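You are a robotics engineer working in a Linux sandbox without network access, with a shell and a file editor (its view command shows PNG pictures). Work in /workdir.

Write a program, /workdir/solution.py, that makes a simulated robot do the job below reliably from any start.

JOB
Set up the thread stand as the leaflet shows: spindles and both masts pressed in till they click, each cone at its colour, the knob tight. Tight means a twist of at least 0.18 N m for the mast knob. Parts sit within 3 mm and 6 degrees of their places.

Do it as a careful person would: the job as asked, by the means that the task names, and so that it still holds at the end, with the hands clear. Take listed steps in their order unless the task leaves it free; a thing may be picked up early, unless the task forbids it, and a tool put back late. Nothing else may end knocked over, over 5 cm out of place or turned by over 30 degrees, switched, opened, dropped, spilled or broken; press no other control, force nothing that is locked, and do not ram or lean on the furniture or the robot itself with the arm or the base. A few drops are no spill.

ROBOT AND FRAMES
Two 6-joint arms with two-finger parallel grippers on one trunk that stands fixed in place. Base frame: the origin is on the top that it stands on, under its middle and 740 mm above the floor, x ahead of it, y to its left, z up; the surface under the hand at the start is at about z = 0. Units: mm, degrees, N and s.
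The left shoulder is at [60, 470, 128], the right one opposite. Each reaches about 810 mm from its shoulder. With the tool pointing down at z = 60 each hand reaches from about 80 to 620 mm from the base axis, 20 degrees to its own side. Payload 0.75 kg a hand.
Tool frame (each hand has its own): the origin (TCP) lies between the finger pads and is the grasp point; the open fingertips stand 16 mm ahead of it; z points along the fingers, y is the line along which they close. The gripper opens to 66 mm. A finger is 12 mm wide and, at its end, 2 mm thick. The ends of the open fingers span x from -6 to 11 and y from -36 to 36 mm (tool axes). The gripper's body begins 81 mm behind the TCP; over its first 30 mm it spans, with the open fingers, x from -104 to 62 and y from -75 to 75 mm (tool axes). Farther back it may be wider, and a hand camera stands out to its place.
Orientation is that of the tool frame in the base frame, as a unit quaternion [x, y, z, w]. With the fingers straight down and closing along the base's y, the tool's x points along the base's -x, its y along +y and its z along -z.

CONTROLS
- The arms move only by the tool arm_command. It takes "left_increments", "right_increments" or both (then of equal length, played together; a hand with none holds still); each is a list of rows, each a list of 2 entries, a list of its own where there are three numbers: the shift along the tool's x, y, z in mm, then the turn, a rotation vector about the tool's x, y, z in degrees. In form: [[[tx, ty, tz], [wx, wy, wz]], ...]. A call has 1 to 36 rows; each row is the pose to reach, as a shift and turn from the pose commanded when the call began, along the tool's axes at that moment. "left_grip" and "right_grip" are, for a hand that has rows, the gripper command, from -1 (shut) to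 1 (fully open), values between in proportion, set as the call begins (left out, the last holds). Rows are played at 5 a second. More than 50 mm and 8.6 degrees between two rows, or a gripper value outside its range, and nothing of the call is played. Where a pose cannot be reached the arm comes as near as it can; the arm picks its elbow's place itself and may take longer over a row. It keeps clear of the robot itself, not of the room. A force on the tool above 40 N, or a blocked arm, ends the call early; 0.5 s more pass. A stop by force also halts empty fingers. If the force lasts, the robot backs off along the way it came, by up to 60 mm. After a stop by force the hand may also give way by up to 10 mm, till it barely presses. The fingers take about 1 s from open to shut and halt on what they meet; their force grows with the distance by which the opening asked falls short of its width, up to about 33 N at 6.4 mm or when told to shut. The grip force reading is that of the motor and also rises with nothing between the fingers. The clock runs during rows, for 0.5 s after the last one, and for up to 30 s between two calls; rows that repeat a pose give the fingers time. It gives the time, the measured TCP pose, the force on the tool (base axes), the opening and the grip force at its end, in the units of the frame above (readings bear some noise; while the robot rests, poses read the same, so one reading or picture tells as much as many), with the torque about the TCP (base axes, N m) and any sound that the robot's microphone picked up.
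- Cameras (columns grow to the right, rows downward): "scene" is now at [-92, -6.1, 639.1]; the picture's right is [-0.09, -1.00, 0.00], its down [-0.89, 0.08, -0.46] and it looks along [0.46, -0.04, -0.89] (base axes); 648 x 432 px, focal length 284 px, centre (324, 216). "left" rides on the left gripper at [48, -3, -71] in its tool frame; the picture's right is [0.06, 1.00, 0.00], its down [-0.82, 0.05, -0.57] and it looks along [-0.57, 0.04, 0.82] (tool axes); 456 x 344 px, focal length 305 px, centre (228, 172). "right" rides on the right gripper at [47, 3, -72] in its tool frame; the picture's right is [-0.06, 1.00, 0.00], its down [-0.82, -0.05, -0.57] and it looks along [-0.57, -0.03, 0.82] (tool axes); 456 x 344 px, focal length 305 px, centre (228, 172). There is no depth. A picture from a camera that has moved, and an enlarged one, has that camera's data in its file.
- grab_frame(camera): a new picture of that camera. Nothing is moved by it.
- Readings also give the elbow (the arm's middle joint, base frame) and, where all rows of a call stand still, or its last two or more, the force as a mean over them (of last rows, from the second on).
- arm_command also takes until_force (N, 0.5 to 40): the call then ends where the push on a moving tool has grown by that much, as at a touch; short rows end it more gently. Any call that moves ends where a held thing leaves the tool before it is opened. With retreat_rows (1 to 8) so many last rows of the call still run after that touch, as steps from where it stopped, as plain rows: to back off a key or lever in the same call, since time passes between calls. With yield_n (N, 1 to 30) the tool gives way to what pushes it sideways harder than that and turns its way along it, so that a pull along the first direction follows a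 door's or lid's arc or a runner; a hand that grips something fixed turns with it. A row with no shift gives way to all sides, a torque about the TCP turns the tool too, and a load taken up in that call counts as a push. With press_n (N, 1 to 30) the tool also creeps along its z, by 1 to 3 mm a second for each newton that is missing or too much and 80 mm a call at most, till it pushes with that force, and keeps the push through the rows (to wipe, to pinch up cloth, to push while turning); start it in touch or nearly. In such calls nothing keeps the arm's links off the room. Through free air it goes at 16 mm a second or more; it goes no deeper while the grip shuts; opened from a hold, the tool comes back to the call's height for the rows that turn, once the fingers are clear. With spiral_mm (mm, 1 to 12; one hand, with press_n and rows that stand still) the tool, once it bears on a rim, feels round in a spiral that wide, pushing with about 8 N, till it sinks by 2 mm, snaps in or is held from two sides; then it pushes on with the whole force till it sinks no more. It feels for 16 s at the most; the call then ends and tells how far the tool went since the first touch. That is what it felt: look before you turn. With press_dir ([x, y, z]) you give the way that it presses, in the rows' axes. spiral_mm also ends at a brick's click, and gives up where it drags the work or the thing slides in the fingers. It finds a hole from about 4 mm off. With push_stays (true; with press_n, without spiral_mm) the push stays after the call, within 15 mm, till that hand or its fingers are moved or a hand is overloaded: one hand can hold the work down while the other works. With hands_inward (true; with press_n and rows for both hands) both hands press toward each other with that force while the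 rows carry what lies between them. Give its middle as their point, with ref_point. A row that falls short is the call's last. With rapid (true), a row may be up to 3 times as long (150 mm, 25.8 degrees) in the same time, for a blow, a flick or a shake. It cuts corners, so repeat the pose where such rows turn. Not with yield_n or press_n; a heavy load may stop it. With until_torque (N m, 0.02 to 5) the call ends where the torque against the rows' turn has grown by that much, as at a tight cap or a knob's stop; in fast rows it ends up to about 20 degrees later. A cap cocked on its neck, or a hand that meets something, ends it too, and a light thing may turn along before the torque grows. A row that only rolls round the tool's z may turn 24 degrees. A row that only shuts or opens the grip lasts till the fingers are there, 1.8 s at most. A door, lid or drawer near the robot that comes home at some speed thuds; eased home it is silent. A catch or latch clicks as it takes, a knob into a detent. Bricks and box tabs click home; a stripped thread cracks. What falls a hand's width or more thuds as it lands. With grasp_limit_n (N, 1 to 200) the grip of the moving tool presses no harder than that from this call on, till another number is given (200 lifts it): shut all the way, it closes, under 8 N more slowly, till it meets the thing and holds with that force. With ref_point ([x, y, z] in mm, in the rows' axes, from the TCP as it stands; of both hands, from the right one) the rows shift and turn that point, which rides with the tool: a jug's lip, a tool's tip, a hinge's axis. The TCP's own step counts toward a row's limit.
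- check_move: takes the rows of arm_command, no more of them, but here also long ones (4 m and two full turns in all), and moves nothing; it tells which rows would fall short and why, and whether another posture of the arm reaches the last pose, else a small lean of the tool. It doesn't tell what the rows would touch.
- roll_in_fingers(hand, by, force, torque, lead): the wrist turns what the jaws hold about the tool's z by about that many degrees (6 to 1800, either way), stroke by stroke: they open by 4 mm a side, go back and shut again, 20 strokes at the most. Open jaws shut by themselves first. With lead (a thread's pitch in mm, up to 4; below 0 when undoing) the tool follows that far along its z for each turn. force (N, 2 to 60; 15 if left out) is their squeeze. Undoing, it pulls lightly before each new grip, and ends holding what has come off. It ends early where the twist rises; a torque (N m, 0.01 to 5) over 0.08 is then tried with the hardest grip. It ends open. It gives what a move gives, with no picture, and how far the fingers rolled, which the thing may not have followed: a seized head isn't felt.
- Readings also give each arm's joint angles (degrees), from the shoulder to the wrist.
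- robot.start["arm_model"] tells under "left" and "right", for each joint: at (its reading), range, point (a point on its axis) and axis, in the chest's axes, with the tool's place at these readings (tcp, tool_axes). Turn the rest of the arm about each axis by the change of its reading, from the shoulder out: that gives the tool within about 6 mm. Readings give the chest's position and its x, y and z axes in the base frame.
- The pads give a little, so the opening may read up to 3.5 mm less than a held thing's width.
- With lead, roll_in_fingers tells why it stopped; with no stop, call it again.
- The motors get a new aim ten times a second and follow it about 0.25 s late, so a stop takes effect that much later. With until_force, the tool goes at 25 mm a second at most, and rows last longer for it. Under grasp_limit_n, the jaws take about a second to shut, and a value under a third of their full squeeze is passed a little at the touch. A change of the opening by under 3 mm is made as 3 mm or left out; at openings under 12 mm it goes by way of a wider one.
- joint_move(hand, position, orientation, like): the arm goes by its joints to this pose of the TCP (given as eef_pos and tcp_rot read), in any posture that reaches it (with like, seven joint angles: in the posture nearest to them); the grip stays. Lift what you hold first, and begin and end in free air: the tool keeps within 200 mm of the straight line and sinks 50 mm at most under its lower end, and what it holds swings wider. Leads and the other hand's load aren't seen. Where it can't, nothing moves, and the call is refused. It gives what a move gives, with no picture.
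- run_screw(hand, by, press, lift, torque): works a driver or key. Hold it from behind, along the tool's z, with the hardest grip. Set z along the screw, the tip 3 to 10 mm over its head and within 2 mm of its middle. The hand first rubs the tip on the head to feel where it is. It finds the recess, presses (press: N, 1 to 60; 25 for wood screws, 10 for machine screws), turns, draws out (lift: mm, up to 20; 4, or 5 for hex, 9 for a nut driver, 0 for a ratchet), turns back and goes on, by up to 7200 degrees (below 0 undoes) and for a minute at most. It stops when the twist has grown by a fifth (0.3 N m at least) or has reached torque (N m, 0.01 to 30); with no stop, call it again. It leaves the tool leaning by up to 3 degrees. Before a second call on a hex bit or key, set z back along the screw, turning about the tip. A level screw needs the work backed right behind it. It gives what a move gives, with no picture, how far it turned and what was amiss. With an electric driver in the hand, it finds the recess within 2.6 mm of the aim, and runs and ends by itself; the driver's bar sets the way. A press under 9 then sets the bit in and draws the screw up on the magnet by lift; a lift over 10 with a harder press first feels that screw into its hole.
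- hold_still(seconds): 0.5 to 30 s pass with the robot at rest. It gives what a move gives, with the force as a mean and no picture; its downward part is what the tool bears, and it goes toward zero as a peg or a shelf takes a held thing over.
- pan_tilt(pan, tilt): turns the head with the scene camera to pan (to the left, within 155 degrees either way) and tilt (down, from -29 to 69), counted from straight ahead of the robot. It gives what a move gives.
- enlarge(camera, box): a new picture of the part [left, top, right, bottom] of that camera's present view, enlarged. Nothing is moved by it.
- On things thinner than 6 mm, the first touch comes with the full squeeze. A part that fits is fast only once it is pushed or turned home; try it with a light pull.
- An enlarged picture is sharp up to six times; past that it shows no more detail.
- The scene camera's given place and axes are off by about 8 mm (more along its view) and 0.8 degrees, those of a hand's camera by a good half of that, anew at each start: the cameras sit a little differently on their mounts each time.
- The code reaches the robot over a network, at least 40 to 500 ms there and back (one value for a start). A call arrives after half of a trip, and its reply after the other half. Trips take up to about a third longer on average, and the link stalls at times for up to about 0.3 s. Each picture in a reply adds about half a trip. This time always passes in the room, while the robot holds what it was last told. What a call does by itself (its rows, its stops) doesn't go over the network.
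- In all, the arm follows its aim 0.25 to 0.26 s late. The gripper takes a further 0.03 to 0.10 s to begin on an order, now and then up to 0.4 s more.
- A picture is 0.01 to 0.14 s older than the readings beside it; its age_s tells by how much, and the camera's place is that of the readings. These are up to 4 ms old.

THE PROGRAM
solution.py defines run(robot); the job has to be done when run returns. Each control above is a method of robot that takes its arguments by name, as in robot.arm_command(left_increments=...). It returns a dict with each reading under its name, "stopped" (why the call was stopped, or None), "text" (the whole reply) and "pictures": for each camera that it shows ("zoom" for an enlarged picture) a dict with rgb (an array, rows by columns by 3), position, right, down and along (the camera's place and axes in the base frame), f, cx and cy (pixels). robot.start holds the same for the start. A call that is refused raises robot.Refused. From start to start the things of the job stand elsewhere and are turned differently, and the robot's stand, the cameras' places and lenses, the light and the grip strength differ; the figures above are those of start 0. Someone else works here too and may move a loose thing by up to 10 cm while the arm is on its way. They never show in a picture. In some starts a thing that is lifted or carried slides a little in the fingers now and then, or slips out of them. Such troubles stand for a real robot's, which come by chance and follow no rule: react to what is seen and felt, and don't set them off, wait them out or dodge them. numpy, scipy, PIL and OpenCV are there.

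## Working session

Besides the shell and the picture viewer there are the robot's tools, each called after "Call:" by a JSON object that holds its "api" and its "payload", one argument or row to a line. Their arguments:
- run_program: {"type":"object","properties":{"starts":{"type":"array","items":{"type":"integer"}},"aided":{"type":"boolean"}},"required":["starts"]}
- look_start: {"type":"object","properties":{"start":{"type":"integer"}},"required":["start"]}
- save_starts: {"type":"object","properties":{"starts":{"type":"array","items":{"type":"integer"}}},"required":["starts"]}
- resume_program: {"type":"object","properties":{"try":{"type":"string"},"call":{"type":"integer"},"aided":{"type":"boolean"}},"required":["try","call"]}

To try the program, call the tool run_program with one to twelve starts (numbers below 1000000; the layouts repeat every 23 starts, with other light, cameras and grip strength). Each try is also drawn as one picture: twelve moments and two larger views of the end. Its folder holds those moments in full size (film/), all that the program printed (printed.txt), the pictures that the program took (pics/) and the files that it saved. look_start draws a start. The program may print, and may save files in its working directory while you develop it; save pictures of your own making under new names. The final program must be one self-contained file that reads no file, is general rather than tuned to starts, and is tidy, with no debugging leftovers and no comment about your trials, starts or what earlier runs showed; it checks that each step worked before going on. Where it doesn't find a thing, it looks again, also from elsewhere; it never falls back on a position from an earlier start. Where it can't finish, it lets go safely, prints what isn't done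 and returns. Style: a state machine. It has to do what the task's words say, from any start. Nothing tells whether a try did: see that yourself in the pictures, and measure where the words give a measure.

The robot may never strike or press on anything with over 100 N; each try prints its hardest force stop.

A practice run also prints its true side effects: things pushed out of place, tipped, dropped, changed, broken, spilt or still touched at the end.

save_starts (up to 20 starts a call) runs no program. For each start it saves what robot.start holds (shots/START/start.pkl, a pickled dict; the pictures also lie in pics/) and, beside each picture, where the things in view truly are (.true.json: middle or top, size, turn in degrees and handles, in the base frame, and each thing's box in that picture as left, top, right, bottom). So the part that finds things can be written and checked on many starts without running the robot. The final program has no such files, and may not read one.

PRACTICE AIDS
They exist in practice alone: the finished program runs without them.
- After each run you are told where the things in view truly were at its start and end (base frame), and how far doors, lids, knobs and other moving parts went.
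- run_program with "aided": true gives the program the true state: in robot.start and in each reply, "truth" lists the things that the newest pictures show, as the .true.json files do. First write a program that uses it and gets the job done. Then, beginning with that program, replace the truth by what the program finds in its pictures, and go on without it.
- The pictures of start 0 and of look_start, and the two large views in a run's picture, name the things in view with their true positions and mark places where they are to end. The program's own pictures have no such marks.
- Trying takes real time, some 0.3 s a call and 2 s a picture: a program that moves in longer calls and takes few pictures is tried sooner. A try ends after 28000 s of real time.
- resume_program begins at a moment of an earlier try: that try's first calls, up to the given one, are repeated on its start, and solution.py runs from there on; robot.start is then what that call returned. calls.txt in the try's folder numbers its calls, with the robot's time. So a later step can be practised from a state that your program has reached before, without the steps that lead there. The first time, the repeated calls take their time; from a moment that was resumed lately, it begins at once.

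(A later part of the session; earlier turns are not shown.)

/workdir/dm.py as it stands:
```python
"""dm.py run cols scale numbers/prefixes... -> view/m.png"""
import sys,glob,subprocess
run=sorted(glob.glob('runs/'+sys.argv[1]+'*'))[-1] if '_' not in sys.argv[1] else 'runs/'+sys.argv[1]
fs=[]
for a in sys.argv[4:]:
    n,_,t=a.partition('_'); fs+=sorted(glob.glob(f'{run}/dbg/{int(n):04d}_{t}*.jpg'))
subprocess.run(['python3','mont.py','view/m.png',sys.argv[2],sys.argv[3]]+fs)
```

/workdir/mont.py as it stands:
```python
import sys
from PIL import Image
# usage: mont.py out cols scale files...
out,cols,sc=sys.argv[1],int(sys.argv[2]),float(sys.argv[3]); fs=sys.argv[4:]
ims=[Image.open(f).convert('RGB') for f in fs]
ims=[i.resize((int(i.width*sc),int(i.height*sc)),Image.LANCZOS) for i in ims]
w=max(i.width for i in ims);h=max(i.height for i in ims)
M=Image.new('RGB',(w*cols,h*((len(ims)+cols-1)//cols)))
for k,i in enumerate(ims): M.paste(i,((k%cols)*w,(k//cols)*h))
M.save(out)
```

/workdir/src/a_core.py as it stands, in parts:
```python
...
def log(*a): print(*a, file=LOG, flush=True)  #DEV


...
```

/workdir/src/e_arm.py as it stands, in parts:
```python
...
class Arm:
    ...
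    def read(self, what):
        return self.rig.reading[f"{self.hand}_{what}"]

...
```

Call:
{"api": "run_program", "payload": {
  "starts": [0,1,4,5,6,7]
}}

```text
start 0: the program ran to its end; ended at 1542 s after 805 calls; force stops 2, the hardest at 46 N; side effects: none; picture: runs/036_start0/film.png
truly, at the start (base frame, mm): thread stand base middle [294.0, -5.0, 20.0], turned -90.0 degrees; cone holder middle [444.0, -402.0, 16.0], turned 111.0 degrees; overlock cone middle [271.0, 283.0, 48.0], turned -175.0 degrees; cone holder middle [156.0, -182.0, 16.0], turned -148.0 degrees; overlock cone middle [40.0, 164.0, 48.0], turned -158.0 degrees; cone holder middle [509.0, -138.0, 16.0], turned 128.0 degrees; overlock cone middle [347.0, 401.0, 48.0], turned -19.0 degrees; cone holder middle [261.0, -520.0, 16.0], turned 113.0 degrees; overlock cone middle [163.0, 339.0, 48.0], turned -9.0 degrees; thread guide bar middle [175.0, 41.0, 7.0], turned 85.0 degrees; spindle middle [370.0, -265.0, 59.0], turned -100.0 degrees; spindle middle [363.0, -302.0, 59.0], turned -100.0 degrees; spindle middle [356.0, -340.0, 59.0], turned -100.0 degrees; spindle middle [349.0, -377.0, 59.0], turned -100.0 degrees; lower mast middle [342.0, -416.0, 83.0], turned -100.0 degrees; mast extension middle [240.0, -306.0, 58.0], turned -77.0 degrees
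truly, at the end (base frame, mm): thread stand base middle [261.0, -78.0, 20.0], turned -99.0 degrees; overlock cone middle [287.0, 64.0, 75.0], turned -154.0 degrees; overlock cone middle [276.0, -21.0, 75.0], turned -48.0 degrees; overlock cone middle [256.0, -139.0, 75.0], turned -147.0 degrees; overlock cone middle [240.0, -221.0, 75.0], turned 9.0 degrees; thread guide bar middle [265.0, -79.0, 248.0], turned 81.0 degrees; lower mast middle [265.0, -79.0, 90.0], turned 171.0 degrees; mast extension middle [265.0, -79.0, 209.0], turned 171.0 degrees; spindle block middle [359.0, -343.0, 13.0], turned -99.0 degrees; leaflet middle [576.0, 204.0, 133.0], turned -80.0 degrees
pick: the cone holder is not where it was
place: injected drop
place: injected drop
pick: the right arm was stopped: stopped in row 5 (right hand): the force on the tool passed its limit at 46 N (the readings are from after the stop); the commanded pose is now the measured one
pick: the right arm was stopped: stopped in row 10 (right hand): the force on the tool passed its limit at 42 N (the readings are from after the stop); the commanded pose is now the measured one
pick: the lower mast is not where it was
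place: injected drop
hunt: the knob is nowhere to be seen
hunt: the knob is nowhere to be seen
hunt: the knob is nowhere to be seen
Not done: 1 x knob

start 1: the program ran to its end; ended at 637 s after 321 calls; force stops 0; side effects: none; picture: runs/036_start1/film.png
truly, at the start (base frame, mm): thread stand base middle [430.0, 27.0, 20.0], turned -5.0 degrees; cone holder middle [549.0, -408.0, 16.0], turned 143.0 degrees; overlock cone middle [242.0, 154.0, 48.0], turned 76.0 degrees; cone holder middle [180.0, -302.0, 16.0], turned 70.0 degrees; overlock cone middle [118.0, 193.0, 48.0], turned 169.0 degrees; cone holder middle [323.0, -495.0, 16.0], turned 118.0 degrees; overlock cone middle [389.0, 362.0, 48.0], turned -151.0 degrees; cone holder middle [506.0, -292.0, 16.0], turned 53.0 degrees; overlock cone middle [239.0, 420.0, 48.0], turned 155.0 degrees; thread guide bar middle [293.0, -71.0, 7.0], turned 178.0 degrees; spindle middle [389.0, -192.0, 59.0], turned -89.0 degrees; spindle middle [390.0, -230.0, 59.0], turned -89.0 degrees; spindle middle [390.0, -268.0, 59.0], turned -89.0 degrees; spindle middle [391.0, -306.0, 59.0], turned -89.0 degrees; lower mast middle [392.0, -346.0, 83.0], turned -89.0 degrees; mast extension middle [311.0, -284.0, 58.0], turned -72.0 degrees
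truly, at the end (base frame, mm): thread stand base middle [230.0, -91.0, 20.0], turned 19.0 degrees; cone holder middle [549.0, -408.0, 16.0], turned 143.0 degrees; overlock cone middle [242.0, 154.0, 48.0], turned 76.0 degrees; cone holder middle [118.0, 30.0, 16.0], turned 25.0 degrees; overlock cone middle [118.0, 193.0, 48.0], turned 169.0 degrees; cone holder middle [323.0, -495.0, 16.0], turned 118.0 degrees; overlock cone middle [389.0, 362.0, 48.0], turned -151.0 degrees; cone holder middle [506.0, -292.0, 16.0], turned 53.0 degrees; overlock cone middle [239.0, 420.0, 48.0], turned 155.0 degrees; thread guide bar middle [327.0, -423.0, 7.0], turned 165.0 degrees; spindle middle [366.0, -40.0, 56.0], turned -25.0 degrees; spindle middle [285.0, -68.0, 56.0], turned -144.0 degrees; spindle middle [74.0, -342.0, 6.0], turned 57.0 degrees; spindle middle [172.0, -107.0, 56.0], turned 19.0 degrees; lower mast middle [391.0, -347.0, 83.0], turned -88.0 degrees; mast extension middle [311.0, -284.0, 58.0], turned -72.0 degrees
place: injected drop
choose: no hand can get the spindle to its place
choose: no hand can get the spindle to its place
choose: no hand can get the spindle to its place
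choose: no hand can get the spindle to its place
choose: no hand can get the spindle to its place
choose: no hand can get the spindle to its place
choose: no hand can get the spindle to its place
choose: no hand can get the spindle to its place
choose: no hand can get the spindle to its place
Not done: 1 x spindle, 4 x cone holder, 4 x cone, 1 x lower mast, 1 x mast extension, 1 x guide bar, 1 x knob

start 4: the program ran to its end; ended at 1411 s after 764 calls; force stops 0; side effects: none; picture: runs/036_start4/film.png
truly, at the start (base frame, mm): thread stand base middle [367.0, 70.0, 20.0], turned 93.0 degrees; cone holder middle [82.0, -250.0, 16.0], turned -122.0 degrees; overlock cone middle [318.0, 311.0, 48.0], turned -11.0 degrees; cone holder middle [138.0, -54.0, 16.0], turned -88.0 degrees; overlock cone middle [171.0, 254.0, 48.0], turned 131.0 degrees; cone holder middle [488.0, -454.0, 16.0], turned 68.0 degrees; overlock cone middle [356.0, 428.0, 48.0], turned 18.0 degrees; cone holder middle [541.0, -251.0, 16.0], turned 62.0 degrees; overlock cone middle [203.0, 371.0, 48.0], turned 53.0 degrees; thread guide bar middle [237.0, -10.0, 7.0], turned -89.0 degrees; spindle middle [306.0, -164.0, 59.0], turned -59.0 degrees; spindle middle [326.0, -197.0, 59.0], turned -59.0 degrees; spindle middle [346.0, -229.0, 59.0], turned -59.0 degrees; spindle middle [365.0, -262.0, 59.0], turned -59.0 degrees; lower mast middle [386.0, -296.0, 83.0], turned -59.0 degrees; mast extension middle [243.0, -232.0, 58.0], turned -53.0 degrees
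truly, at the end (base frame, mm): thread stand base middle [205.0, -52.0, 20.0], turned 48.0 degrees; overlock cone middle [106.0, -156.0, 75.0], turned -157.0 degrees; overlock cone middle [162.0, -94.0, 75.0], turned -179.0 degrees; overlock cone middle [242.0, -6.0, 75.0], turned -37.0 degrees; overlock cone middle [302.0, 57.0, 75.0], turned 59.0 degrees; thread guide bar middle [316.0, -352.0, 7.0], turned 166.0 degrees; lower mast middle [203.0, -50.0, 90.0], turned -42.0 degrees; mast extension middle [212.0, -92.0, 20.0], turned -127.0 degrees; mast knob middle [429.0, -184.0, 9.0], turned 113.0 degrees; spindle block middle [346.0, -233.0, 13.0], turned -59.0 degrees; leaflet middle [570.0, 224.0, 133.0], turned -86.0 degrees
place: injected drop
inspect: the spindle is not in its place
pick: the right arm was stopped: stopped in row 8 (right hand): the held thing left the tool; the commanded pose is now the measured one
pick: the fingers did not get hold of the cone holder
place: injected drop
place: injected drop
choose: no hand can get the mast extension to its place
choose: no hand can get the mast extension to its place
choose: no hand can get the mast extension to its place
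choose: no hand can get the mast extension to its place
choose: no hand can get the mast extension to its place
choose: no hand can get the mast extension to its place
choose: no hand can get the mast extension to its place
choose: no hand can get the mast extension to its place
Not done: 1 x mast extension, 1 x guide bar, 1 x knob

start 5: the program ran to its end; ended at 799 s after 426 calls; force stops 0; side effects: none; picture: runs/036_start5/film.png
truly, at the start (base frame, mm): thread stand base middle [373.0, 34.0, 20.0], turned -96.0 degrees; cone holder middle [158.0, -109.0, 16.0], turned 161.0 degrees; overlock cone middle [414.0, 300.0, 48.0], turned 146.0 degrees; cone holder middle [186.0, -306.0, 16.0], turned -32.0 degrees; overlock cone middle [203.0, 277.0, 48.0], turned 85.0 degrees; cone holder middle [579.0, -158.0, 16.0], turned -119.0 degrees; overlock cone middle [353.0, 442.0, 48.0], turned 8.0 degrees; cone holder middle [161.0, -202.0, 16.0], turned 148.0 degrees; overlock cone middle [184.0, 375.0, 48.0], turned -147.0 degrees; thread guide bar middle [156.0, 81.0, 7.0], turned -122.0 degrees; spindle middle [393.0, -229.0, 59.0], turned -87.0 degrees; spindle middle [395.0, -267.0, 59.0], turned -87.0 degrees; spindle middle [397.0, -305.0, 59.0], turned -87.0 degrees; spindle middle [399.0, -343.0, 59.0], turned -87.0 degrees; lower mast middle [401.0, -383.0, 83.0], turned -87.0 degrees; mast extension middle [334.0, -301.0, 58.0], turned -53.0 degrees
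truly, at the end (base frame, mm): thread stand base middle [291.0, -98.0, 20.0], turned -104.0 degrees; cone holder middle [329.0, 43.0, 39.0], turned 150.0 degrees; overlock cone middle [414.0, 300.0, 48.0], turned 146.0 degrees; cone holder middle [196.0, -198.0, 22.0], turned -56.0 degrees; overlock cone middle [203.0, 277.0, 48.0], turned 85.0 degrees; cone holder middle [579.0, -158.0, 16.0], turned -119.0 degrees; overlock cone middle [353.0, 442.0, 48.0], turned 8.0 degrees; cone holder middle [308.0, -41.0, 39.0], turned 144.0 degrees; overlock cone middle [184.0, 375.0, 48.0], turned -147.0 degrees; thread guide bar middle [156.0, 81.0, 7.0], turned -122.0 degrees; spindle middle [329.0, 42.0, 56.0], turned -118.0 degrees; spindle middle [309.0, -40.0, 56.0], turned -59.0 degrees; spindle middle [280.0, -157.0, 56.0], turned -73.0 degrees; spindle middle [261.0, -240.0, 56.0], turned -43.0 degrees; lower mast middle [401.0, -383.0, 83.0], turned -86.0 degrees; mast extension middle [334.0, -301.0, 58.0], turned -53.0 degrees
place: the right arm was stopped: stopped in row 16 (right hand): the held thing left the tool; the commanded pose is now the measured one
inspect: the cone holder is not in its place
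place: injected drop
inspect: the cone holder is not in its place
pick: the cone holder is not where it was
pick: the cone holder is not where it was
pick: the cone holder is not where it was
pick: the cone holder is not where it was
pick: the cone holder is not where it was
pick: the cone holder is not where it was
pick: the cone holder is not where it was
finish: the right hand found no clear way
finish: the right hand found no clear way
finish: the right hand found no clear way
Not done: 2 x cone holder, 4 x cone, 1 x lower mast, 1 x mast extension, 1 x guide bar, 1 x knob

start 6: the program ran to its end; ended at 1674 s after 932 calls; force stops 0; side effects: overlock teal was dropped, not set down; mast top was dropped, not set down; spindle was dropped, not set down; overlock yellow was dropped, not set down; picture: runs/036_start6/film.png
truly, at the start (base frame, mm): thread stand base middle [306.0, 46.0, 20.0], turned -84.0 degrees; cone holder middle [509.0, -382.0, 16.0], turned 14.0 degrees; overlock cone middle [421.0, 300.0, 48.0], turned -96.0 degrees; cone holder middle [290.0, -214.0, 16.0], turned 61.0 degrees; overlock cone middle [295.0, 314.0, 48.0], turned -78.0 degrees; cone holder middle [425.0, -7.0, 16.0], turned -89.0 degrees; overlock cone middle [427.0, 388.0, 48.0], turned -13.0 degrees; cone holder middle [209.0, -314.0, 16.0], turned -70.0 degrees; overlock cone middle [341.0, 496.0, 48.0], turned -160.0 degrees; thread guide bar middle [151.0, 111.0, 7.0], turned -78.0 degrees; spindle middle [426.0, -130.0, 59.0], turned -61.0 degrees; spindle middle [445.0, -164.0, 59.0], turned -61.0 degrees; spindle middle [463.0, -197.0, 59.0], turned -61.0 degrees; spindle middle [481.0, -230.0, 59.0], turned -61.0 degrees; lower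 mast middle [501.0, -265.0, 83.0], turned -61.0 degrees; mast extension middle [386.0, -356.0, 58.0], turned -119.0 degrees
truly, at the end (base frame, mm): thread stand base middle [312.0, -121.0, 20.0], turned -76.0 degrees; cone holder middle [351.0, -261.0, 39.0], turned 43.0 degrees; overlock cone middle [282.0, 20.0, 75.0], turned -141.0 degrees; overlock cone middle [302.0, -64.0, 75.0], turned -113.0 degrees; cone holder middle [301.0, -63.0, 39.0], turned -118.0 degrees; overlock cone middle [329.0, -179.0, 75.0], turned -21.0 degrees; cone holder middle [330.0, -179.0, 39.0], turned -73.0 degrees; overlock cone middle [350.0, -260.0, 75.0], turned 95.0 degrees; thread guide bar middle [315.0, -121.0, 248.0], turned -76.0 degrees; spindle middle [280.0, 20.0, 56.0], turned 143.0 degrees; lower mast middle [316.0, -121.0, 90.0], turned -76.0 degrees; mast extension middle [316.0, -121.0, 209.0], turned 104.0 degrees; mast knob middle [316.0, -121.0, 264.0], turned -10.0 degrees; leaflet middle [611.0, 300.0, 133.0], turned -97.0 degrees; spindle block middle [465.0, -198.0, 13.0], turned -61.0 degrees
place: injected drop
inspect: the spindle is not in its place
pick: the right arm was stopped: stopped in row 10 (right hand): the held thing left the tool; the commanded pose is now the measured one
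pick: the fingers did not get hold of the spindle
place: the left arm was stopped: stopped in row 9 (left hand): the held thing left the tool; the commanded pose is now the measured one
place: injected drop
place: injected drop
place: the mast extension does not go into its place
place: the mast extension does not go into its place
The thread stand is set up.

start 7: the program ran to its end; ended at 1403 s after 710 calls; force stops 0; side effects: none; picture: runs/036_start7/film.png
truly, at the start (base frame, mm): thread stand base middle [522.0, -22.0, 20.0], turned -11.0 degrees; cone holder middle [547.0, -221.0, 16.0], turned 141.0 degrees; overlock cone middle [357.0, 182.0, 48.0], turned -120.0 degrees; cone holder middle [146.0, -122.0, 16.0], turned 164.0 degrees; overlock cone middle [242.0, 272.0, 48.0], turned 4.0 degrees; cone holder middle [137.0, 0.0, 16.0], turned -39.0 degrees; overlock cone middle [319.0, 394.0, 48.0], turned -53.0 degrees; cone holder middle [283.0, -173.0, 16.0], turned 109.0 degrees; overlock cone middle [300.0, 494.0, 48.0], turned 2.0 degrees; thread guide bar middle [269.0, 42.0, 7.0], turned -93.0 degrees; spindle middle [419.0, -210.0, 59.0], turned -91.0 degrees; spindle middle [418.0, -248.0, 59.0], turned -91.0 degrees; spindle middle [418.0, -286.0, 59.0], turned -91.0 degrees; spindle middle [417.0, -324.0, 59.0], turned -91.0 degrees; lower mast middle [416.0, -364.0, 83.0], turned -91.0 degrees; mast extension middle [292.0, -346.0, 58.0], turned -112.0 degrees
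truly, at the end (base frame, mm): thread stand base middle [251.0, -78.0, 20.0], turned 26.0 degrees; overlock cone middle [121.0, -139.0, 75.0], turned -139.0 degrees; overlock cone middle [197.0, -102.0, 75.0], turned 30.0 degrees; overlock cone middle [304.0, -49.0, 75.0], turned -147.0 degrees; cone holder middle [380.0, -11.0, 39.0], turned 107.0 degrees; overlock cone middle [380.0, -12.0, 75.0], turned -24.0 degrees; thread guide bar middle [250.0, -75.0, 248.0], turned 26.0 degrees; lower mast middle [249.0, -75.0, 90.0], turned -64.0 degrees; mast extension middle [249.0, -75.0, 209.0], turned 26.0 degrees; mast knob middle [249.0, -75.0, 264.0], turned 20.0 degrees; leaflet middle [543.0, 294.0, 133.0], turned -85.0 degrees; spindle block middle [418.0, -288.0, 13.0], turned -91.0 degrees
place: injected drop
inspect: the spindle is not in its place
pick: the cone holder is not where it was
place: injected drop
place: injected drop
The thread stand is set up.
```

```bash
cd /workdir; cat > sb.py <<'E'
"""sb.py RUN [after] : the setbacks of a run, with what follows them"""
import sys,re
L=open(f'runs/{sys.argv[1]}/log.txt').read().split('\n'); after=int(sys.argv[2]) if len(sys.argv)>2 else 14
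skip=('   seen','      glide','      press','      opening','calibration','      haul','      roll')
L=[l for l in L if not l.startswith(skip) and not re.match(r'== #\d+ (choose|survey|recover)',l) and 'calib q' not in l]
keep=set()
for i,l in enumerate(L):
    if l.startswith(('SETBACK','DROPPED')): keep|=set(range(i-2,i+after))
last=-1
for i in sorted(keep):
    if 0<=i<len(L):
        if i!=last+1: print('...')
        print(L[i][:150]); last=i
E
python3 sb.py 036_start6 12
```

```text
...
== #110 place t=213
      #113 arm_command ['heard: thud']
DROPPED spindle at [323.65 -31.8  201.99]
SETBACK place injected drop
== #124 inspect t=234
   #126 placed_spindle q=0.00 n=0 d [ 1.   0.8  0.2 -0.   0.  -0. ] at [270.6  23.   12.9]
   #128 placed_spindle q=0.00 n=0 d [ 0.4  1.   0.2 -0.   0.   0. ] at [270.6  23.6  12.9]
SETBACK inspect the spindle is not in its place
== #137 hunt t=254
   hunt spindle 0.84 [377. -25.   6.] lean 90
   hunt spindle 0.35 [355.  -2.   6.] lean 90
   #145 examine_spindle q=0.92 n=140 d [-0.2 -1.1 -0.9  0.5 -0.3  0. ] at [346.6   6.7   6. ]
   #147 examine_spindle q=0.92 n=140 d [-0.2 -1.1 -0.9  0.5 -0.3  0. ] at [346.6   6.7   6. ]
== #147 pick t=271
pick spindle [346.57   6.72   6.02] lean 90 to None [195. -90.   0.] lean 0 right tilt -53 -53 cost 1.5
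      held [-2.92  0.51 -2.77 -0.05  0.08 -0.37]
      #153 arm_command ['stopped in row 10 (right hand): the held thing left the tool; the commanded pose is now the measured one']
SETBACK pick the right arm was stopped: stopped in row 10 (right hand): the held thing left the tool; the commanded pose is now the measured one
== #162 hunt t=298
   hunt spindle 0.86 [380. -30.   6.] lean 90
   hunt spindle 0.34 [358.  -7.   6.] lean 90
   #170 examine_spindle q=0.91 n=138 d [-0.6 -1.3 -0.7  0.1 -0.2  0. ] at [349.5   1.9   6.5]
   #172 examine_spindle q=0.91 n=138 d [-0.6 -1.3 -0.7  0.1 -0.2  0. ] at [349.5   1.9   6.5]
== #172 pick t=316
pick spindle [349.55   1.88   6.48] lean 90 to None [195. -90.   0.] lean 0 right tilt 53 53 cost 2.2
SETBACK pick the fingers did not get hold of the spindle
== #188 hunt t=346
   hunt spindle 0.83 [380. -30.   6.] lean 90
   hunt spindle 0.32 [358.  -6.   6.] lean 90
   #196 examine_spindle q=0.90 n=136 d [-0.3 -1.1 -0.7  0.2 -0.1  0. ] at [349.5   2.1   6.1]
   #198 examine_spindle q=0.90 n=136 d [-0.3 -1.1 -0.7  0.2 -0.1  0. ] at [349.5   2.1   6.1]
== #198 pick t=362
pick spindle [349.5    2.05   6.07] lean 90 to None [195. -90.   0.] lean 0 right tilt -53 -53 cost 3.4
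      held [-5.47 -1.79 -2.32 -0.12  0.12 -0.09]
== #206 place t=382
== #215 pick t=401
pick spindle [195. -90.   0.] lean 0 to -145.0 [269.58  23.74  12.7 ] lean 0 right tilt 0 0 cost 0.1
...
== #438 place t=795
      #439 arm_command ['heard: thud', 'stopped in row 9 (left hand): the held thing left the tool; the commanded pose is now the measured one']
SETBACK place the left arm was stopped: stopped in row 9 (left hand): the held thing left the tool; the commanded pose is now the measured one
== #448 pick t=807
pick yellow cone [343.69 508.41   0.  ] lean 0 to None [105. -30.   0.] lean 0 left tilt 0 0 cost 0.2
   #450 cone q=0.95 n=85 d [-1.8 -0.8 -0.8  0.2  0.1 -0. ] at [344.  506.5  -0.8]
   #452 cone q=0.87 n=83 d [ 0.6  0.  -0.5  0.   0.1  0. ] at [344.3 507.1  -1.3]
      held [ 0.37  0.26  1.38 -0.09  0.14 -0.24]
== #456 place t=825
   #459 held_cone q=0.88 n=74 d [-1.8 -0.  -0.1 -0.   0.9  0. ] at [100.4 -28.   24. ]
== #465 pick t=845
pick purple cone [417.44 394.36   0.  ] lean 0 to 60.0 [ 321.36 -174.75   26.  ] lean 0 left tilt 50 50 cost 3.4
   #468 cone q=0.79 n=61 d [ 4.  -2.3  0.1 -0.1  0.   0. ] at [417.4 389.8   0.1]
   #470 cone q=0.68 n=56 d [-2.8 -1.1  0.7 -0.2 -0.  -0. ] at [415.2 391.7   0.8]
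...
== #496 place t=906
      #499 arm_command ['heard: thud']
DROPPED teal cone at [287.   142.44 221.29]
SETBACK place injected drop
== #510 pick t=928
pick teal cone [292.51 153.95   0.  ] lean 0 to -60.0 [291.24 -58.59  26.  ] lean 0 left tilt 20 20 cost 0.5
   #512 cone q=0.94 n=86 d [ 0.2 -0.4  0.  -0.1  0.1 -0. ] at [292.4 153.6   0. ]
   #514 cone q=0.79 n=76 d [-0.1 -0.1  0.  -0.   0.1 -0. ] at [292.4 153.5   0.1]
      held [-1.66  1.66 -0.33  0.14  0.1  -0.22]
== #518 place t=944
   #520 held_cone q=0.58 n=51 d [-1.6 -0.  -1.4  0.   1.5  0. ] at [290.3 -59.  122.6]
   #531 placed_cone q=0.90 n=84 d [ 2.7 -1.4  0.9  0.1 -0.   0. ] at [291.4 -61.6  26.9]
== #531 pick t=967
pick orange cone [410.8  305.77   0.  ] lean 0 to -145.0 [269.9   23.69  26.  ] lean 0 left tilt 0 0 cost 0.0
   #533 cone q=0.92 n=84 d [ 1.1 -2.1  0.  -0.  -0.   0. ] at [409.1 304.2   0. ]
...
== #621 place t=1127
      #624 arm_command ['heard: thud']
DROPPED mast extension at [ 359.1  -281.71  242.34]
SETBACK place injected drop
== #635 hunt t=1146
   hunt mast extension 0.42 [ 451. -394.    9.] lean 92
   #643 examine_extension q=0.64 n=101 d [  1.4   4.2 -22.9   3.1  -0.4   0.2] at [ 418.  -320.4    9.5]
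   #645 examine_extension q=0.64 n=101 d [  1.4   4.2 -22.9   3.1  -0.4   0.2] at [ 418.  -320.4    9.5]
== #645 pick t=1173
pick mast extension [ 418.01 -320.39    9.48] lean 91 to None [ 435. -330.    0.] lean 0 right tilt 50 50 cost 1.5
      held [ 0.56  0.69 -1.82  0.01 -0.19  0.03]
== #651 place t=1193
== #660 pick t=1212
pick mast extension [ 435. -330.    0.] lean 0 to 0.0 [ 306.3  -116.67  151.5 ] lean 0 right tilt 10 10 cost 0.1
   #662 extension q=0.90 n=39 d [-0.   1.9 -0.1 -0.  -0.  -1. ] at [ 435.  -328.1   -0.1]
...
   #698 held_extension q=0.58 n=19 d [ 0.  -0.1 -0.1  0.   0.1  0. ] at [ 307.2 -118.1  185.2]
   #709 held_extension q=0.63 n=21 d [-0.6  0.2  0.3  0.1  0.4 -0. ] at [ 303.4 -117.8  178.2]
SETBACK place the mast extension does not go into its place
== #729 replan t=1306
== #729 place t=1306
   #731 held_extension q=0.62 n=21 d [-1.2 -0.4 -0.2 -0.3  0.8  0. ] at [ 308.2 -119.6  185.1]
   #731 base q=1.00 n=33 d [-0.1 -0.3  0.   0.   0.   0.1] at [ 305.9 -116.7    0. ]
   #742 held_extension q=0.53 n=17 d [ 0.8  0.6  0.3  0.3 -0.1 -0. ] at [ 305.6 -115.   177.3]
   #742 base q=1.00 n=31 d [ 0.   0.1  0.   0.   0.  -0. ] at [ 306.1 -116.6    0. ]
   #755 held_extension q=0.52 n=17 d [ 0.5 -0.5  0.1 -0.3 -0.3 -0. ] at [ 306.1 -119.2  166.3]
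   #755 base q=1.00 n=31 d [-0.2  0.1  0.   0.   0.   0.1] at [ 306.1 -116.4    0. ]
   #757 held_extension q=0.54 n=17 d [-0.4 -0.   0.  -0.   0.3 -0. ] at [ 306.2 -119.   179.9]
   #757 base q=1.00 n=35 d [0.2 0.2 0.  0.  0.  0.1] at [ 306.4 -116.6    0. ]
   #769 held_extension q=0.50 n=14 d [-1.7  0.6 -0.3  0.3  1.1 -0. ] at [ 307.3 -113.1  183.3]
SETBACK place the mast extension does not go into its place
== #790 replan t=1388
== #790 place t=1388
   #792 held_extension q=0.71 n=20 d [ 0.5 -0.4  0.4 -0.3 -0.2  0. ] at [ 308.2 -117.6  180. ]
   #806 held_extension q=0.70 n=21 d [ 0.9  0.3 -3.2  0.1  3.4 -0. ] at [ 304.  -116.9  162.4]
   #808 held_extension q=0.73 n=23 d [ 0.9 -0.4  0.3 -0.2 -0.5  0. ] at [ 306.6 -118.   178.8]
   #826 placed_extension q=0.69 n=27 d [-1.6 -0.8  0.2 -0.4  0.4 -0.2] at [ 305.  -117.7  151.7]
== #826 press t=1441
press mast extension right
      #832 arm_command ['heard: snap']
== #834 pick t=1456
pick guide bar [140.81 114.24   0.  ] lean 0 to 0.0 [ 306.35 -116.56  241.5 ] lean 0 right tilt -15 -15 cost 2.5
```

```bash
cd /workdir && python3 sb.py 036_start0 13 | tail -n +14; echo; echo ==== 5; python3 sb.py 036_start5 8 | head -70
```

```text
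pick cone holder [ 508.18 -137.01    0.  ] lean 0 to -60.0 [269.48 -18.66  23.2 ] lean 0 right tilt 0 0 cost 1.1
   #223 holder q=0.94 n=52 d [-0.8 -3.1 -0.   0.1  0.1 -0. ] at [ 505. -137.   -0.]
   #225 holder q=0.88 n=47 d [ 0.  -0.1  0.3  0.1  0.  -0. ] at [ 504.9 -137.1    0.3]
...
== #274 place t=506
      #277 arm_command ['heard: thud']
DROPPED cone holder at [ 250.41 -385.44  169.84]
SETBACK place injected drop
== #288 pick t=527
pick cone holder [ 281.62 -500.84    0.  ] lean 0 to 145.0 [ 237.82 -220.92   23.2 ] lean 0 right tilt 0 0 cost 1.1
   #290 holder q=1.00 n=56 d [ 0.5 -0.6  0.2  0.   0.1 -0. ] at [ 280.9 -501.     0.2]
   #292 holder q=1.00 n=55 d [-0.   0.1 -0.2  0.   0.1 -0. ] at [ 281. -501.    0.]
      held [ 0.14  0.34  1.13  0.08  0.35 -0.11]
== #296 place t=545
   #298 held_holder q=0.89 n=41 d [-0.6 -0.3 -0.4  0.2  0.9  0. ] at [ 236.2 -220.4  123.5]
   #298 base q=1.00 n=42 d [ 0.4 -0.   0.   0.   0.   0. ] at [260.3 -78.1   0. ]
   #309 placed_holder q=0.71 n=25 d [ 0.   0.4 -0.3  0.1 -0.   0. ] at [ 238.2 -221.1   22.9]
== #309 pick t=567
pick yellow cone [155.62 339.05   0.  ] lean 0 to None [105.  30.   0.] lean 0 left tilt -30 -30 cost 1.1
   #312 cone q=0.92 n=82 d [ 0.1  2.7  0.7  0.1 -0.  -0. ] at [158.  340.3   0.7]
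...
== #423 place t=775
      #426 arm_command ['heard: thud']
DROPPED lower mast at [ 293.45 -221.87  264.22]
SETBACK place injected drop
== #437 hunt t=796
   hunt lower mast 0.67 [ 266. -294.    8.] lean 90
   hunt lower mast 0.45 [ 267. -352.    8.] lean 90
   hunt lower mast 0.41 [300. -43.  31.] lean 90
   hunt lower mast 0.33 [ 306. -280.    8.] lean 90
   hunt lower mast 0.33 [ 287. -125.   31.] lean 90
   #445 examine_mast q=0.97 n=116 d [-1.2 -1.6 -0.2 -0.8  0.2 -0. ] at [ 340.4 -267.6    9. ]
   #447 examine_mast q=0.97 n=116 d [-1.2 -1.6 -0.2 -0.8  0.2 -0. ] at [ 340.4 -267.6    9. ]
== #447 pick t=830
pick lower mast [ 340.45 -267.59    9.03] lean 90 to None [ 565.86 -325.86    7.8 ] lean 90 right tilt -70 -70 cost 4.9
      #451 arm_command ['stopped in row 5 (right hand): the force on the tool passed its limit at 46 N (the readings are from after the stop); the com
SETBACK pick the right arm was stopped: stopped in row 5 (right hand): the force on the tool passed its limit at 46 N (the readings are from after the
== #461 hunt t=853
   hunt lower mast 0.67 [ 265. -294.    8.] lean 90
   hunt lower mast 0.53 [ 237. -349.    8.] lean 90
   hunt lower mast 0.41 [ 271. -388.    8.] lean 90
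   hunt lower mast 0.40 [300. -43.  31.] lean 90
   hunt lower mast 0.36 [ 305. -281.    8.] lean 90
   hunt lower mast 0.36 [ 287. -125.   31.] lean 90
   hunt lower mast 0.34 [ 303. -403.    8.] lean 90
   #469 examine_mast q=0.94 n=111 d [-1.2 -1.8 -0.4 -0.8  0.5 -0. ] at [ 340.4 -267.3    9. ]
   #471 examine_mast q=0.94 n=111 d [-1.2 -1.8 -0.4 -0.8  0.5 -0. ] at [ 340.4 -267.3    9. ]
== #471 pick t=889
pick lower mast [ 340.42 -267.29    8.96] lean 90 to None [ 565.86 -325.86    7.8 ] lean 90 right tilt 70 70 cost 5.2
      #474 arm_command ['stopped in row 10 (right hand): the force on the tool passed its limit at 42 N (the readings are from after the stop); the co
SETBACK pick the right arm was stopped: stopped in row 10 (right hand): the force on the tool passed its limit at 42 N (the readings are from after th
== #485 hunt t=924
   hunt lower mast 0.74 [ 252. -350.    8.] lean 90
   hunt lower mast 0.67 [ 266. -294.    8.] lean 90
   hunt lower mast 0.56 [ 306. -401.    8.] lean 90
   hunt lower mast 0.37 [315. -48.   8.] lean 90
   hunt lower mast 0.36 [ 305. -281.    8.] lean 90
   hunt lower mast 0.35 [ 303. -122.    8.] lean 90
   #493 examine_mast q=0.57 n=88 d [-0.7  5.2 -4.6  1.9 -0.1 -0. ] at [ 195.2 -288.4    8.3]
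   #495 examine_mast q=0.57 n=88 d [-0.7  5.2 -4.6  1.9 -0.1 -0. ] at [ 195.2 -288.4    8.3]
== #495 pick t=955
pick lower mast [ 195.2  -288.42    8.3 ] lean 90 to None [ 120. -195.    0.] lean 0 right tilt 65 65 cost 2.3
      held [ 0.74 -0.03  0.58  0.17 -0.09 -0.15]
...
pick lower mast [ 120. -195.    0.] lean 0 to 0.0 [259.2  -77.47  12.  ] lean 0 right tilt 0 0 cost 0.0
   #512 mast q=0.42 n=35 d [-0.9  0.4 -0.   0.1 -0.  -0.6] at [ 119.1 -194.6   -0. ]
SETBACK pick the lower mast is not where it was
== #521 hunt t=1004
   hunt lower mast 0.90 [ 265. -294.    8.] lean 90
   hunt lower mast 0.58 [ 299. -283.    8.] lean 90
   hunt lower mast 0.54 [ 240. -302.    8.] lean 90
   hunt lower mast 0.40 [315. -49.   8.] lean 90
   hunt lower mast 0.36 [ 303. -122.    8.] lean 90
   #529 examine_mast q=0.94 n=139 d [-0.6 -1.2 -0.7 -0.8 -0.   0. ] at [ 340.9 -267.7    8.4]
   #531 examine_mast q=0.94 n=139 d [-0.6 -1.2 -0.7 -0.8 -0.   0. ] at [ 340.9 -267.7    8.4]
== #531 pick t=1037
pick lower mast [ 340.89 -267.74    8.37] lean 90 to None [ 565.86 -325.86    7.8 ] lean 90 right tilt -82 -82 cost 5.2
      held [ 0.72  2.3  -0.82  0.21 -0.48 -0.12]
== #538 place t=1055
...
== #656 place t=1266
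      #659 arm_command ['heard: thud']
DROPPED knob at [ 205.7  -267.57  280.82]
SETBACK place injected drop
== #670 hunt t=1286
SETBACK hunt the knob is nowhere to be seen
== #715 hunt t=1371
SETBACK hunt the knob is nowhere to be seen
== #760 hunt t=1456
SETBACK hunt the knob is nowhere to be seen
== #805 give_up t=1542
== #805 finish t=1542


==== 5
...
== #245 place t=491
      #246 arm_command ['heard: thud', 'stopped in row 16 (right hand): the held thing left the tool; the commanded pose is now the measured one']
SETBACK place the right arm was stopped: stopped in row 16 (right hand): the held thing left the tool; the commanded pose is now the measured one
== #255 inspect t=503
   #257 placed_holder q=0.00 n=0 d [0. 0. 0. 0. 0. 0.] at [304.6 -40.2  23.2]
   #259 placed_holder q=0.00 n=0 d [0. 0. 0. 0. 0. 0.] at [304.6 -40.2  23.2]
SETBACK inspect the cone holder is not in its place
== #268 pick t=526
pick cone holder [ 164.63 -104.66    0.  ] lean 0 to -60.0 [304.59 -40.22  23.2 ] lean 0 right tilt 0 0 cost 1.0
   #270 holder q=0.89 n=49 d [ 0.7  0.1  0.2  0.   0.1 -0. ] at [ 165.3 -104.5    0.2]
   #272 holder q=0.87 n=47 d [-0.2 -0.2  0.6  0.   0.1 -0. ] at [ 165.1 -104.7    0.8]
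      held [-0.44  0.19  0.3  -0.   -0.09 -0.29]
== #276 place t=545
   #278 held_holder q=0.76 n=34 d [ 0.1 -0.1  0.3  0.1 -0.3 -0. ] at [302.6 -40.5 121.5]
...
      held [0.27 0.01 0.63 0.1  0.1  0.03]
== #300 place t=586
DROPPED cone holder at [ 236.3  -223.73  156.66]
SETBACK place injected drop
== #314 inspect t=608
   #316 placed_holder q=0.00 n=0 d [0. 0. 0. 0. 0. 0.] at [ 277.6 -157.9   23.2]
   #318 placed_holder q=0.00 n=0 d [0. 0. 0. 0. 0. 0.] at [ 277.6 -157.9   23.2]
SETBACK inspect the cone holder is not in its place
== #327 pick t=628
pick cone holder [ 190.79 -198.77    0.  ] lean 0 to 60.0 [ 277.61 -157.93   23.2 ] lean 0 right tilt 0 0 cost 1.7
   #330 holder q=0.31 n=17 d [ 4.7 -0.9  0.1 -0.   0.   0. ] at [ 186.5 -196.7    0.1]
SETBACK pick the cone holder is not where it was
== #340 pick t=656
pick cone holder [ 191.01 -198.83    0.  ] lean 0 to 60.0 [ 277.61 -157.93   23.2 ] lean 0 right tilt 20 20 cost 2.6
   #342 holder q=0.44 n=24 d [ 7.2  0.9  0.3 -0.   0.  -0. ] at [ 198.2 -197.9    0.3]
   #344 holder q=0.33 n=18 d [-0.4 -0.5  1.   0.  -0.  -0. ] at [ 197.8 -198.4    1.3]
SETBACK pick the cone holder is not where it was
== #353 hunt t=676
== #359 pick t=676
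pick cone holder [ 190.78 -198.74    0.  ] lean 0 to 60.0 [ 277.61 -157.93   23.2 ] lean 0 right tilt 0 0 cost 2.6
   #361 holder q=0.41 n=22 d [ 6.5 -1.8  0.2  0.  -0.   0. ] at [ 197.5 -198.8    0.2]
SETBACK pick the cone holder is not where it was
== #370 pick t=697
pick cone holder [ 190.85 -198.81    0.  ] lean 0 to 60.0 [ 277.61 -157.93   23.2 ] lean 0 right tilt 0 0 cost 1.7
   #372 holder q=0.43 n=24 d [6.2 2.5 0.4 0.  0.  0. ] at [ 197.5 -199.8    0.4]
   #374 holder q=0.33 n=19 d [-0.2 -0.5 -0.8  0.  -0.   0. ] at [ 197.  -200.1   -0.5]
SETBACK pick the cone holder is not where it was
== #384 hunt t=719
== #390 pick t=719
pick cone holder [ 190.84 -198.81    0.  ] lean 0 to 60.0 [ 277.61 -157.93   23.2 ] lean 0 right tilt 10 10 cost 3.6
   #393 holder q=0.27 n=14 d [ 7.4 -3.3 -0.3 -0.  -0.  -0. ] at [ 182.8 -197.5   -0.3]
SETBACK pick the cone holder is not where it was
== #403 pick t=755
pick cone holder [ 190.85 -198.76    0.  ] lean 0 to 60.0 [ 277.61 -157.93   23.2 ] lean 0 right tilt 0 0 cost 1.8
   #406 holder q=0.28 n=14 d [ 4.5 -1.   0.2 -0.   0.   0. ] at [ 186.8 -196.7    0.2]
SETBACK pick the cone holder is not where it was
== #416 hunt t=782
== #422 pick t=782
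pick cone holder [ 190.94 -198.83    0.  ] lean 0 to 60.0 [ 277.61 -157.93   23.2 ] lean 0 right tilt 20 20 cost 2.6
   #424 holder q=0.43 n=24 d [ 7.3  0.7 -0.2 -0.  -0.   0. ] at [ 198.2 -198.2   -0.2]
   #426 holder q=0.33 n=18 d [-0.2 -0.3  1.1 -0.   0.   0. ] at [ 198.  -198.5    0.9]
SETBACK pick the cone holder is not where it was
== #426 give_up t=798
== #426 finish t=798
SETBACK finish the right hand found no clear way
== #426 give_up t=798
== #426 finish t=798
SETBACK finish the right hand found no clear way
== #426 give_up t=798
== #426 finish t=798
SETBACK finish the right hand found no clear way
```

```bash
cd /workdir && python3 dm.py 036_start0 4 0.75 445 447 493 495 512 && cp view/m.png view/a.png && python3 dm.py 036_start5 3 0.75 330 342 344 && python3 - <<'E'
import cv2, numpy as np
a=cv2.imread('view/a.png'); b=cv2.imread('view/m.png')
a[-b.shape[0]:,-b.shape[1]:]=b
cv2.imwrite('view/m.png',a)
E
sed -n '/== #447 pick/,/== #461/p' runs/036_start0/log.txt | head -8;  sed -n '/== #147 pick/,/== #162/p' runs/036_start6/log.txt | head -12; sed -n '/== #172 pick/,/== #188/p' runs/036_start6/log.txt | head -10;  sed -n '/== #198 pick/,/== #215/p' runs/036_start6/log.txt | head -24; ls runs/036_start0/pics | tail -5
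```

```text
== #447 pick t=830
pick lower mast [ 340.45 -267.59    9.03] lean 90 to None [ 565.86 -325.86    7.8 ] lean 90 right tilt -70 -70 cost 4.9
      glide [1.77 5.25 6.18] [ 1.5 -0.8  0.9] z 27.7 [-3.4, 1.6, 17.5]
      glide [ 1.91  5.5  10.74] [ 2.1 -1.3  0.2] z 23.0 [-11.5, -4.6, 33.1]
      #451 arm_command ['stopped in row 5 (right hand): the force on the tool passed its limit at 46 N (the readings are from after the stop); the commanded pose is now the measured one']
SETBACK pick the right arm was stopped: stopped in row 5 (right hand): the force on the tool passed its limit at 46 N (the readings are from after the stop); the commanded pose is now the measured one
== #451 recover t=841
      opening 52.0 51.9 0.6
== #147 pick t=271
pick spindle [346.57   6.72   6.02] lean 90 to None [195. -90.   0.] lean 0 right tilt -53 -53 cost 1.5
      glide [-0.55  0.28  0.86] [-0.1  0.2 -0.2] z 26.7 [2.0, 0.6, 1.5]
      glide [-1.09  0.47  0.3 ] [-0.1  0.   0.1] z 22.7 [0.7, 1.0, 1.3]
      glide [ 0.47 -0.29 -1.18] [ 0.2 -0.2  0.1] z 19.5 [0.7, 0.5, 1.4]
      opening 0 10.5 32.7
      held [-2.92  0.51 -2.77 -0.05  0.08 -0.37]
      #153 arm_command ['stopped in row 10 (right hand): the held thing left the tool; the commanded pose is now the measured one']
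SETBACK pick the right arm was stopped: stopped in row 10 (right hand): the held thing left the tool; the commanded pose is now the measured one
== #153 recover t=288
      opening 30 30.0 0.0
== #155 survey t=291
== #172 pick t=316
pick spindle [349.55   1.88   6.48] lean 90 to None [195. -90.   0.] lean 0 right tilt 53 53 cost 2.2
      glide [ 5.13  3.22 21.3 ] [ 1.2 -1.  -1.2] z 22.2 [1.7, 0.7, 19.9]
      glide [ 6.34  3.59 24.95] [ 1.2 -1.2 -1.5] z 18.2 [1.2, 0.4, 21.4]
      glide [ 8.05  4.15 28.11] [ 1.6 -1.4 -2. ] z 15.0 [2.3, 1.8, 26.6]
      opening 0 0.0 25.5
SETBACK pick the fingers did not get hold of the spindle
== #178 recover t=335
      opening 30 30.0 0.0
      glide [1.63 0.56 0.89] [-0. -0.  0.] z 79.4 [-1.1, -1.2, -2.4]
== #198 pick t=362
pick spindle [349.5    2.05   6.07] lean 90 to None [195. -90.   0.] lean 0 right tilt -53 -53 cost 3.4
      glide [-0.06 -1.05 -4.53] [-0.2  0.2  0.1] z 26.7 [0.5, 0.1, 1.7]
      glide [-1.02  0.28 -0.4 ] [-0.4  0.4 -0.2] z 22.7 [1.8, 1.2, -1.0]
      glide [1.18 1.74 0.04] [ 0.2 -0.4  0. ] z 19.5 [1.0, 0.6, 0.8]
      glide [-1.51 -0.15  1.22] [ 0.1 -0.   0.2] z 19.5 [4.8, 4.2, -0.7]
      opening 0 10.8 33.2
      held [-5.47 -1.79 -2.32 -0.12  0.12 -0.09]
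      glide [-0.4  -0.94 -0.62] [-0.1 -0.2  0.3] z 55.2 [-1.0, -0.3, -2.2]
== #206 place t=382
      glide [-0.14 -1.    0.31] [-0.   0.  -0.3] z 78.7 [0.1, 0.6, 0.7]
      glide [-0.24 -0.29 -0.44] [-0.1 -0.1 -0.1] z 72.7 [0.3, 0.1, 0.8]
      glide [-0.05  0.57  1.35] [-0.  -0.2  0.1] z 69.2 [-0.6, -0.7, 3.0]
      glide [0.48 0.78 1.27] [ 0.1 -0.4  0.1] z 69.2 [-2.3, -0.6, 9.0]
      opening 31.6 31.9 0.0
      glide [0.44 1.06 0.65] [0.3 0.1 0.3] z 96.4 [0.1, 0.3, -2.1]
== #215 choose t=401
863_zoom.png
864_zoom.json
864_zoom.png
865_zoom.json
865_zoom.png
```

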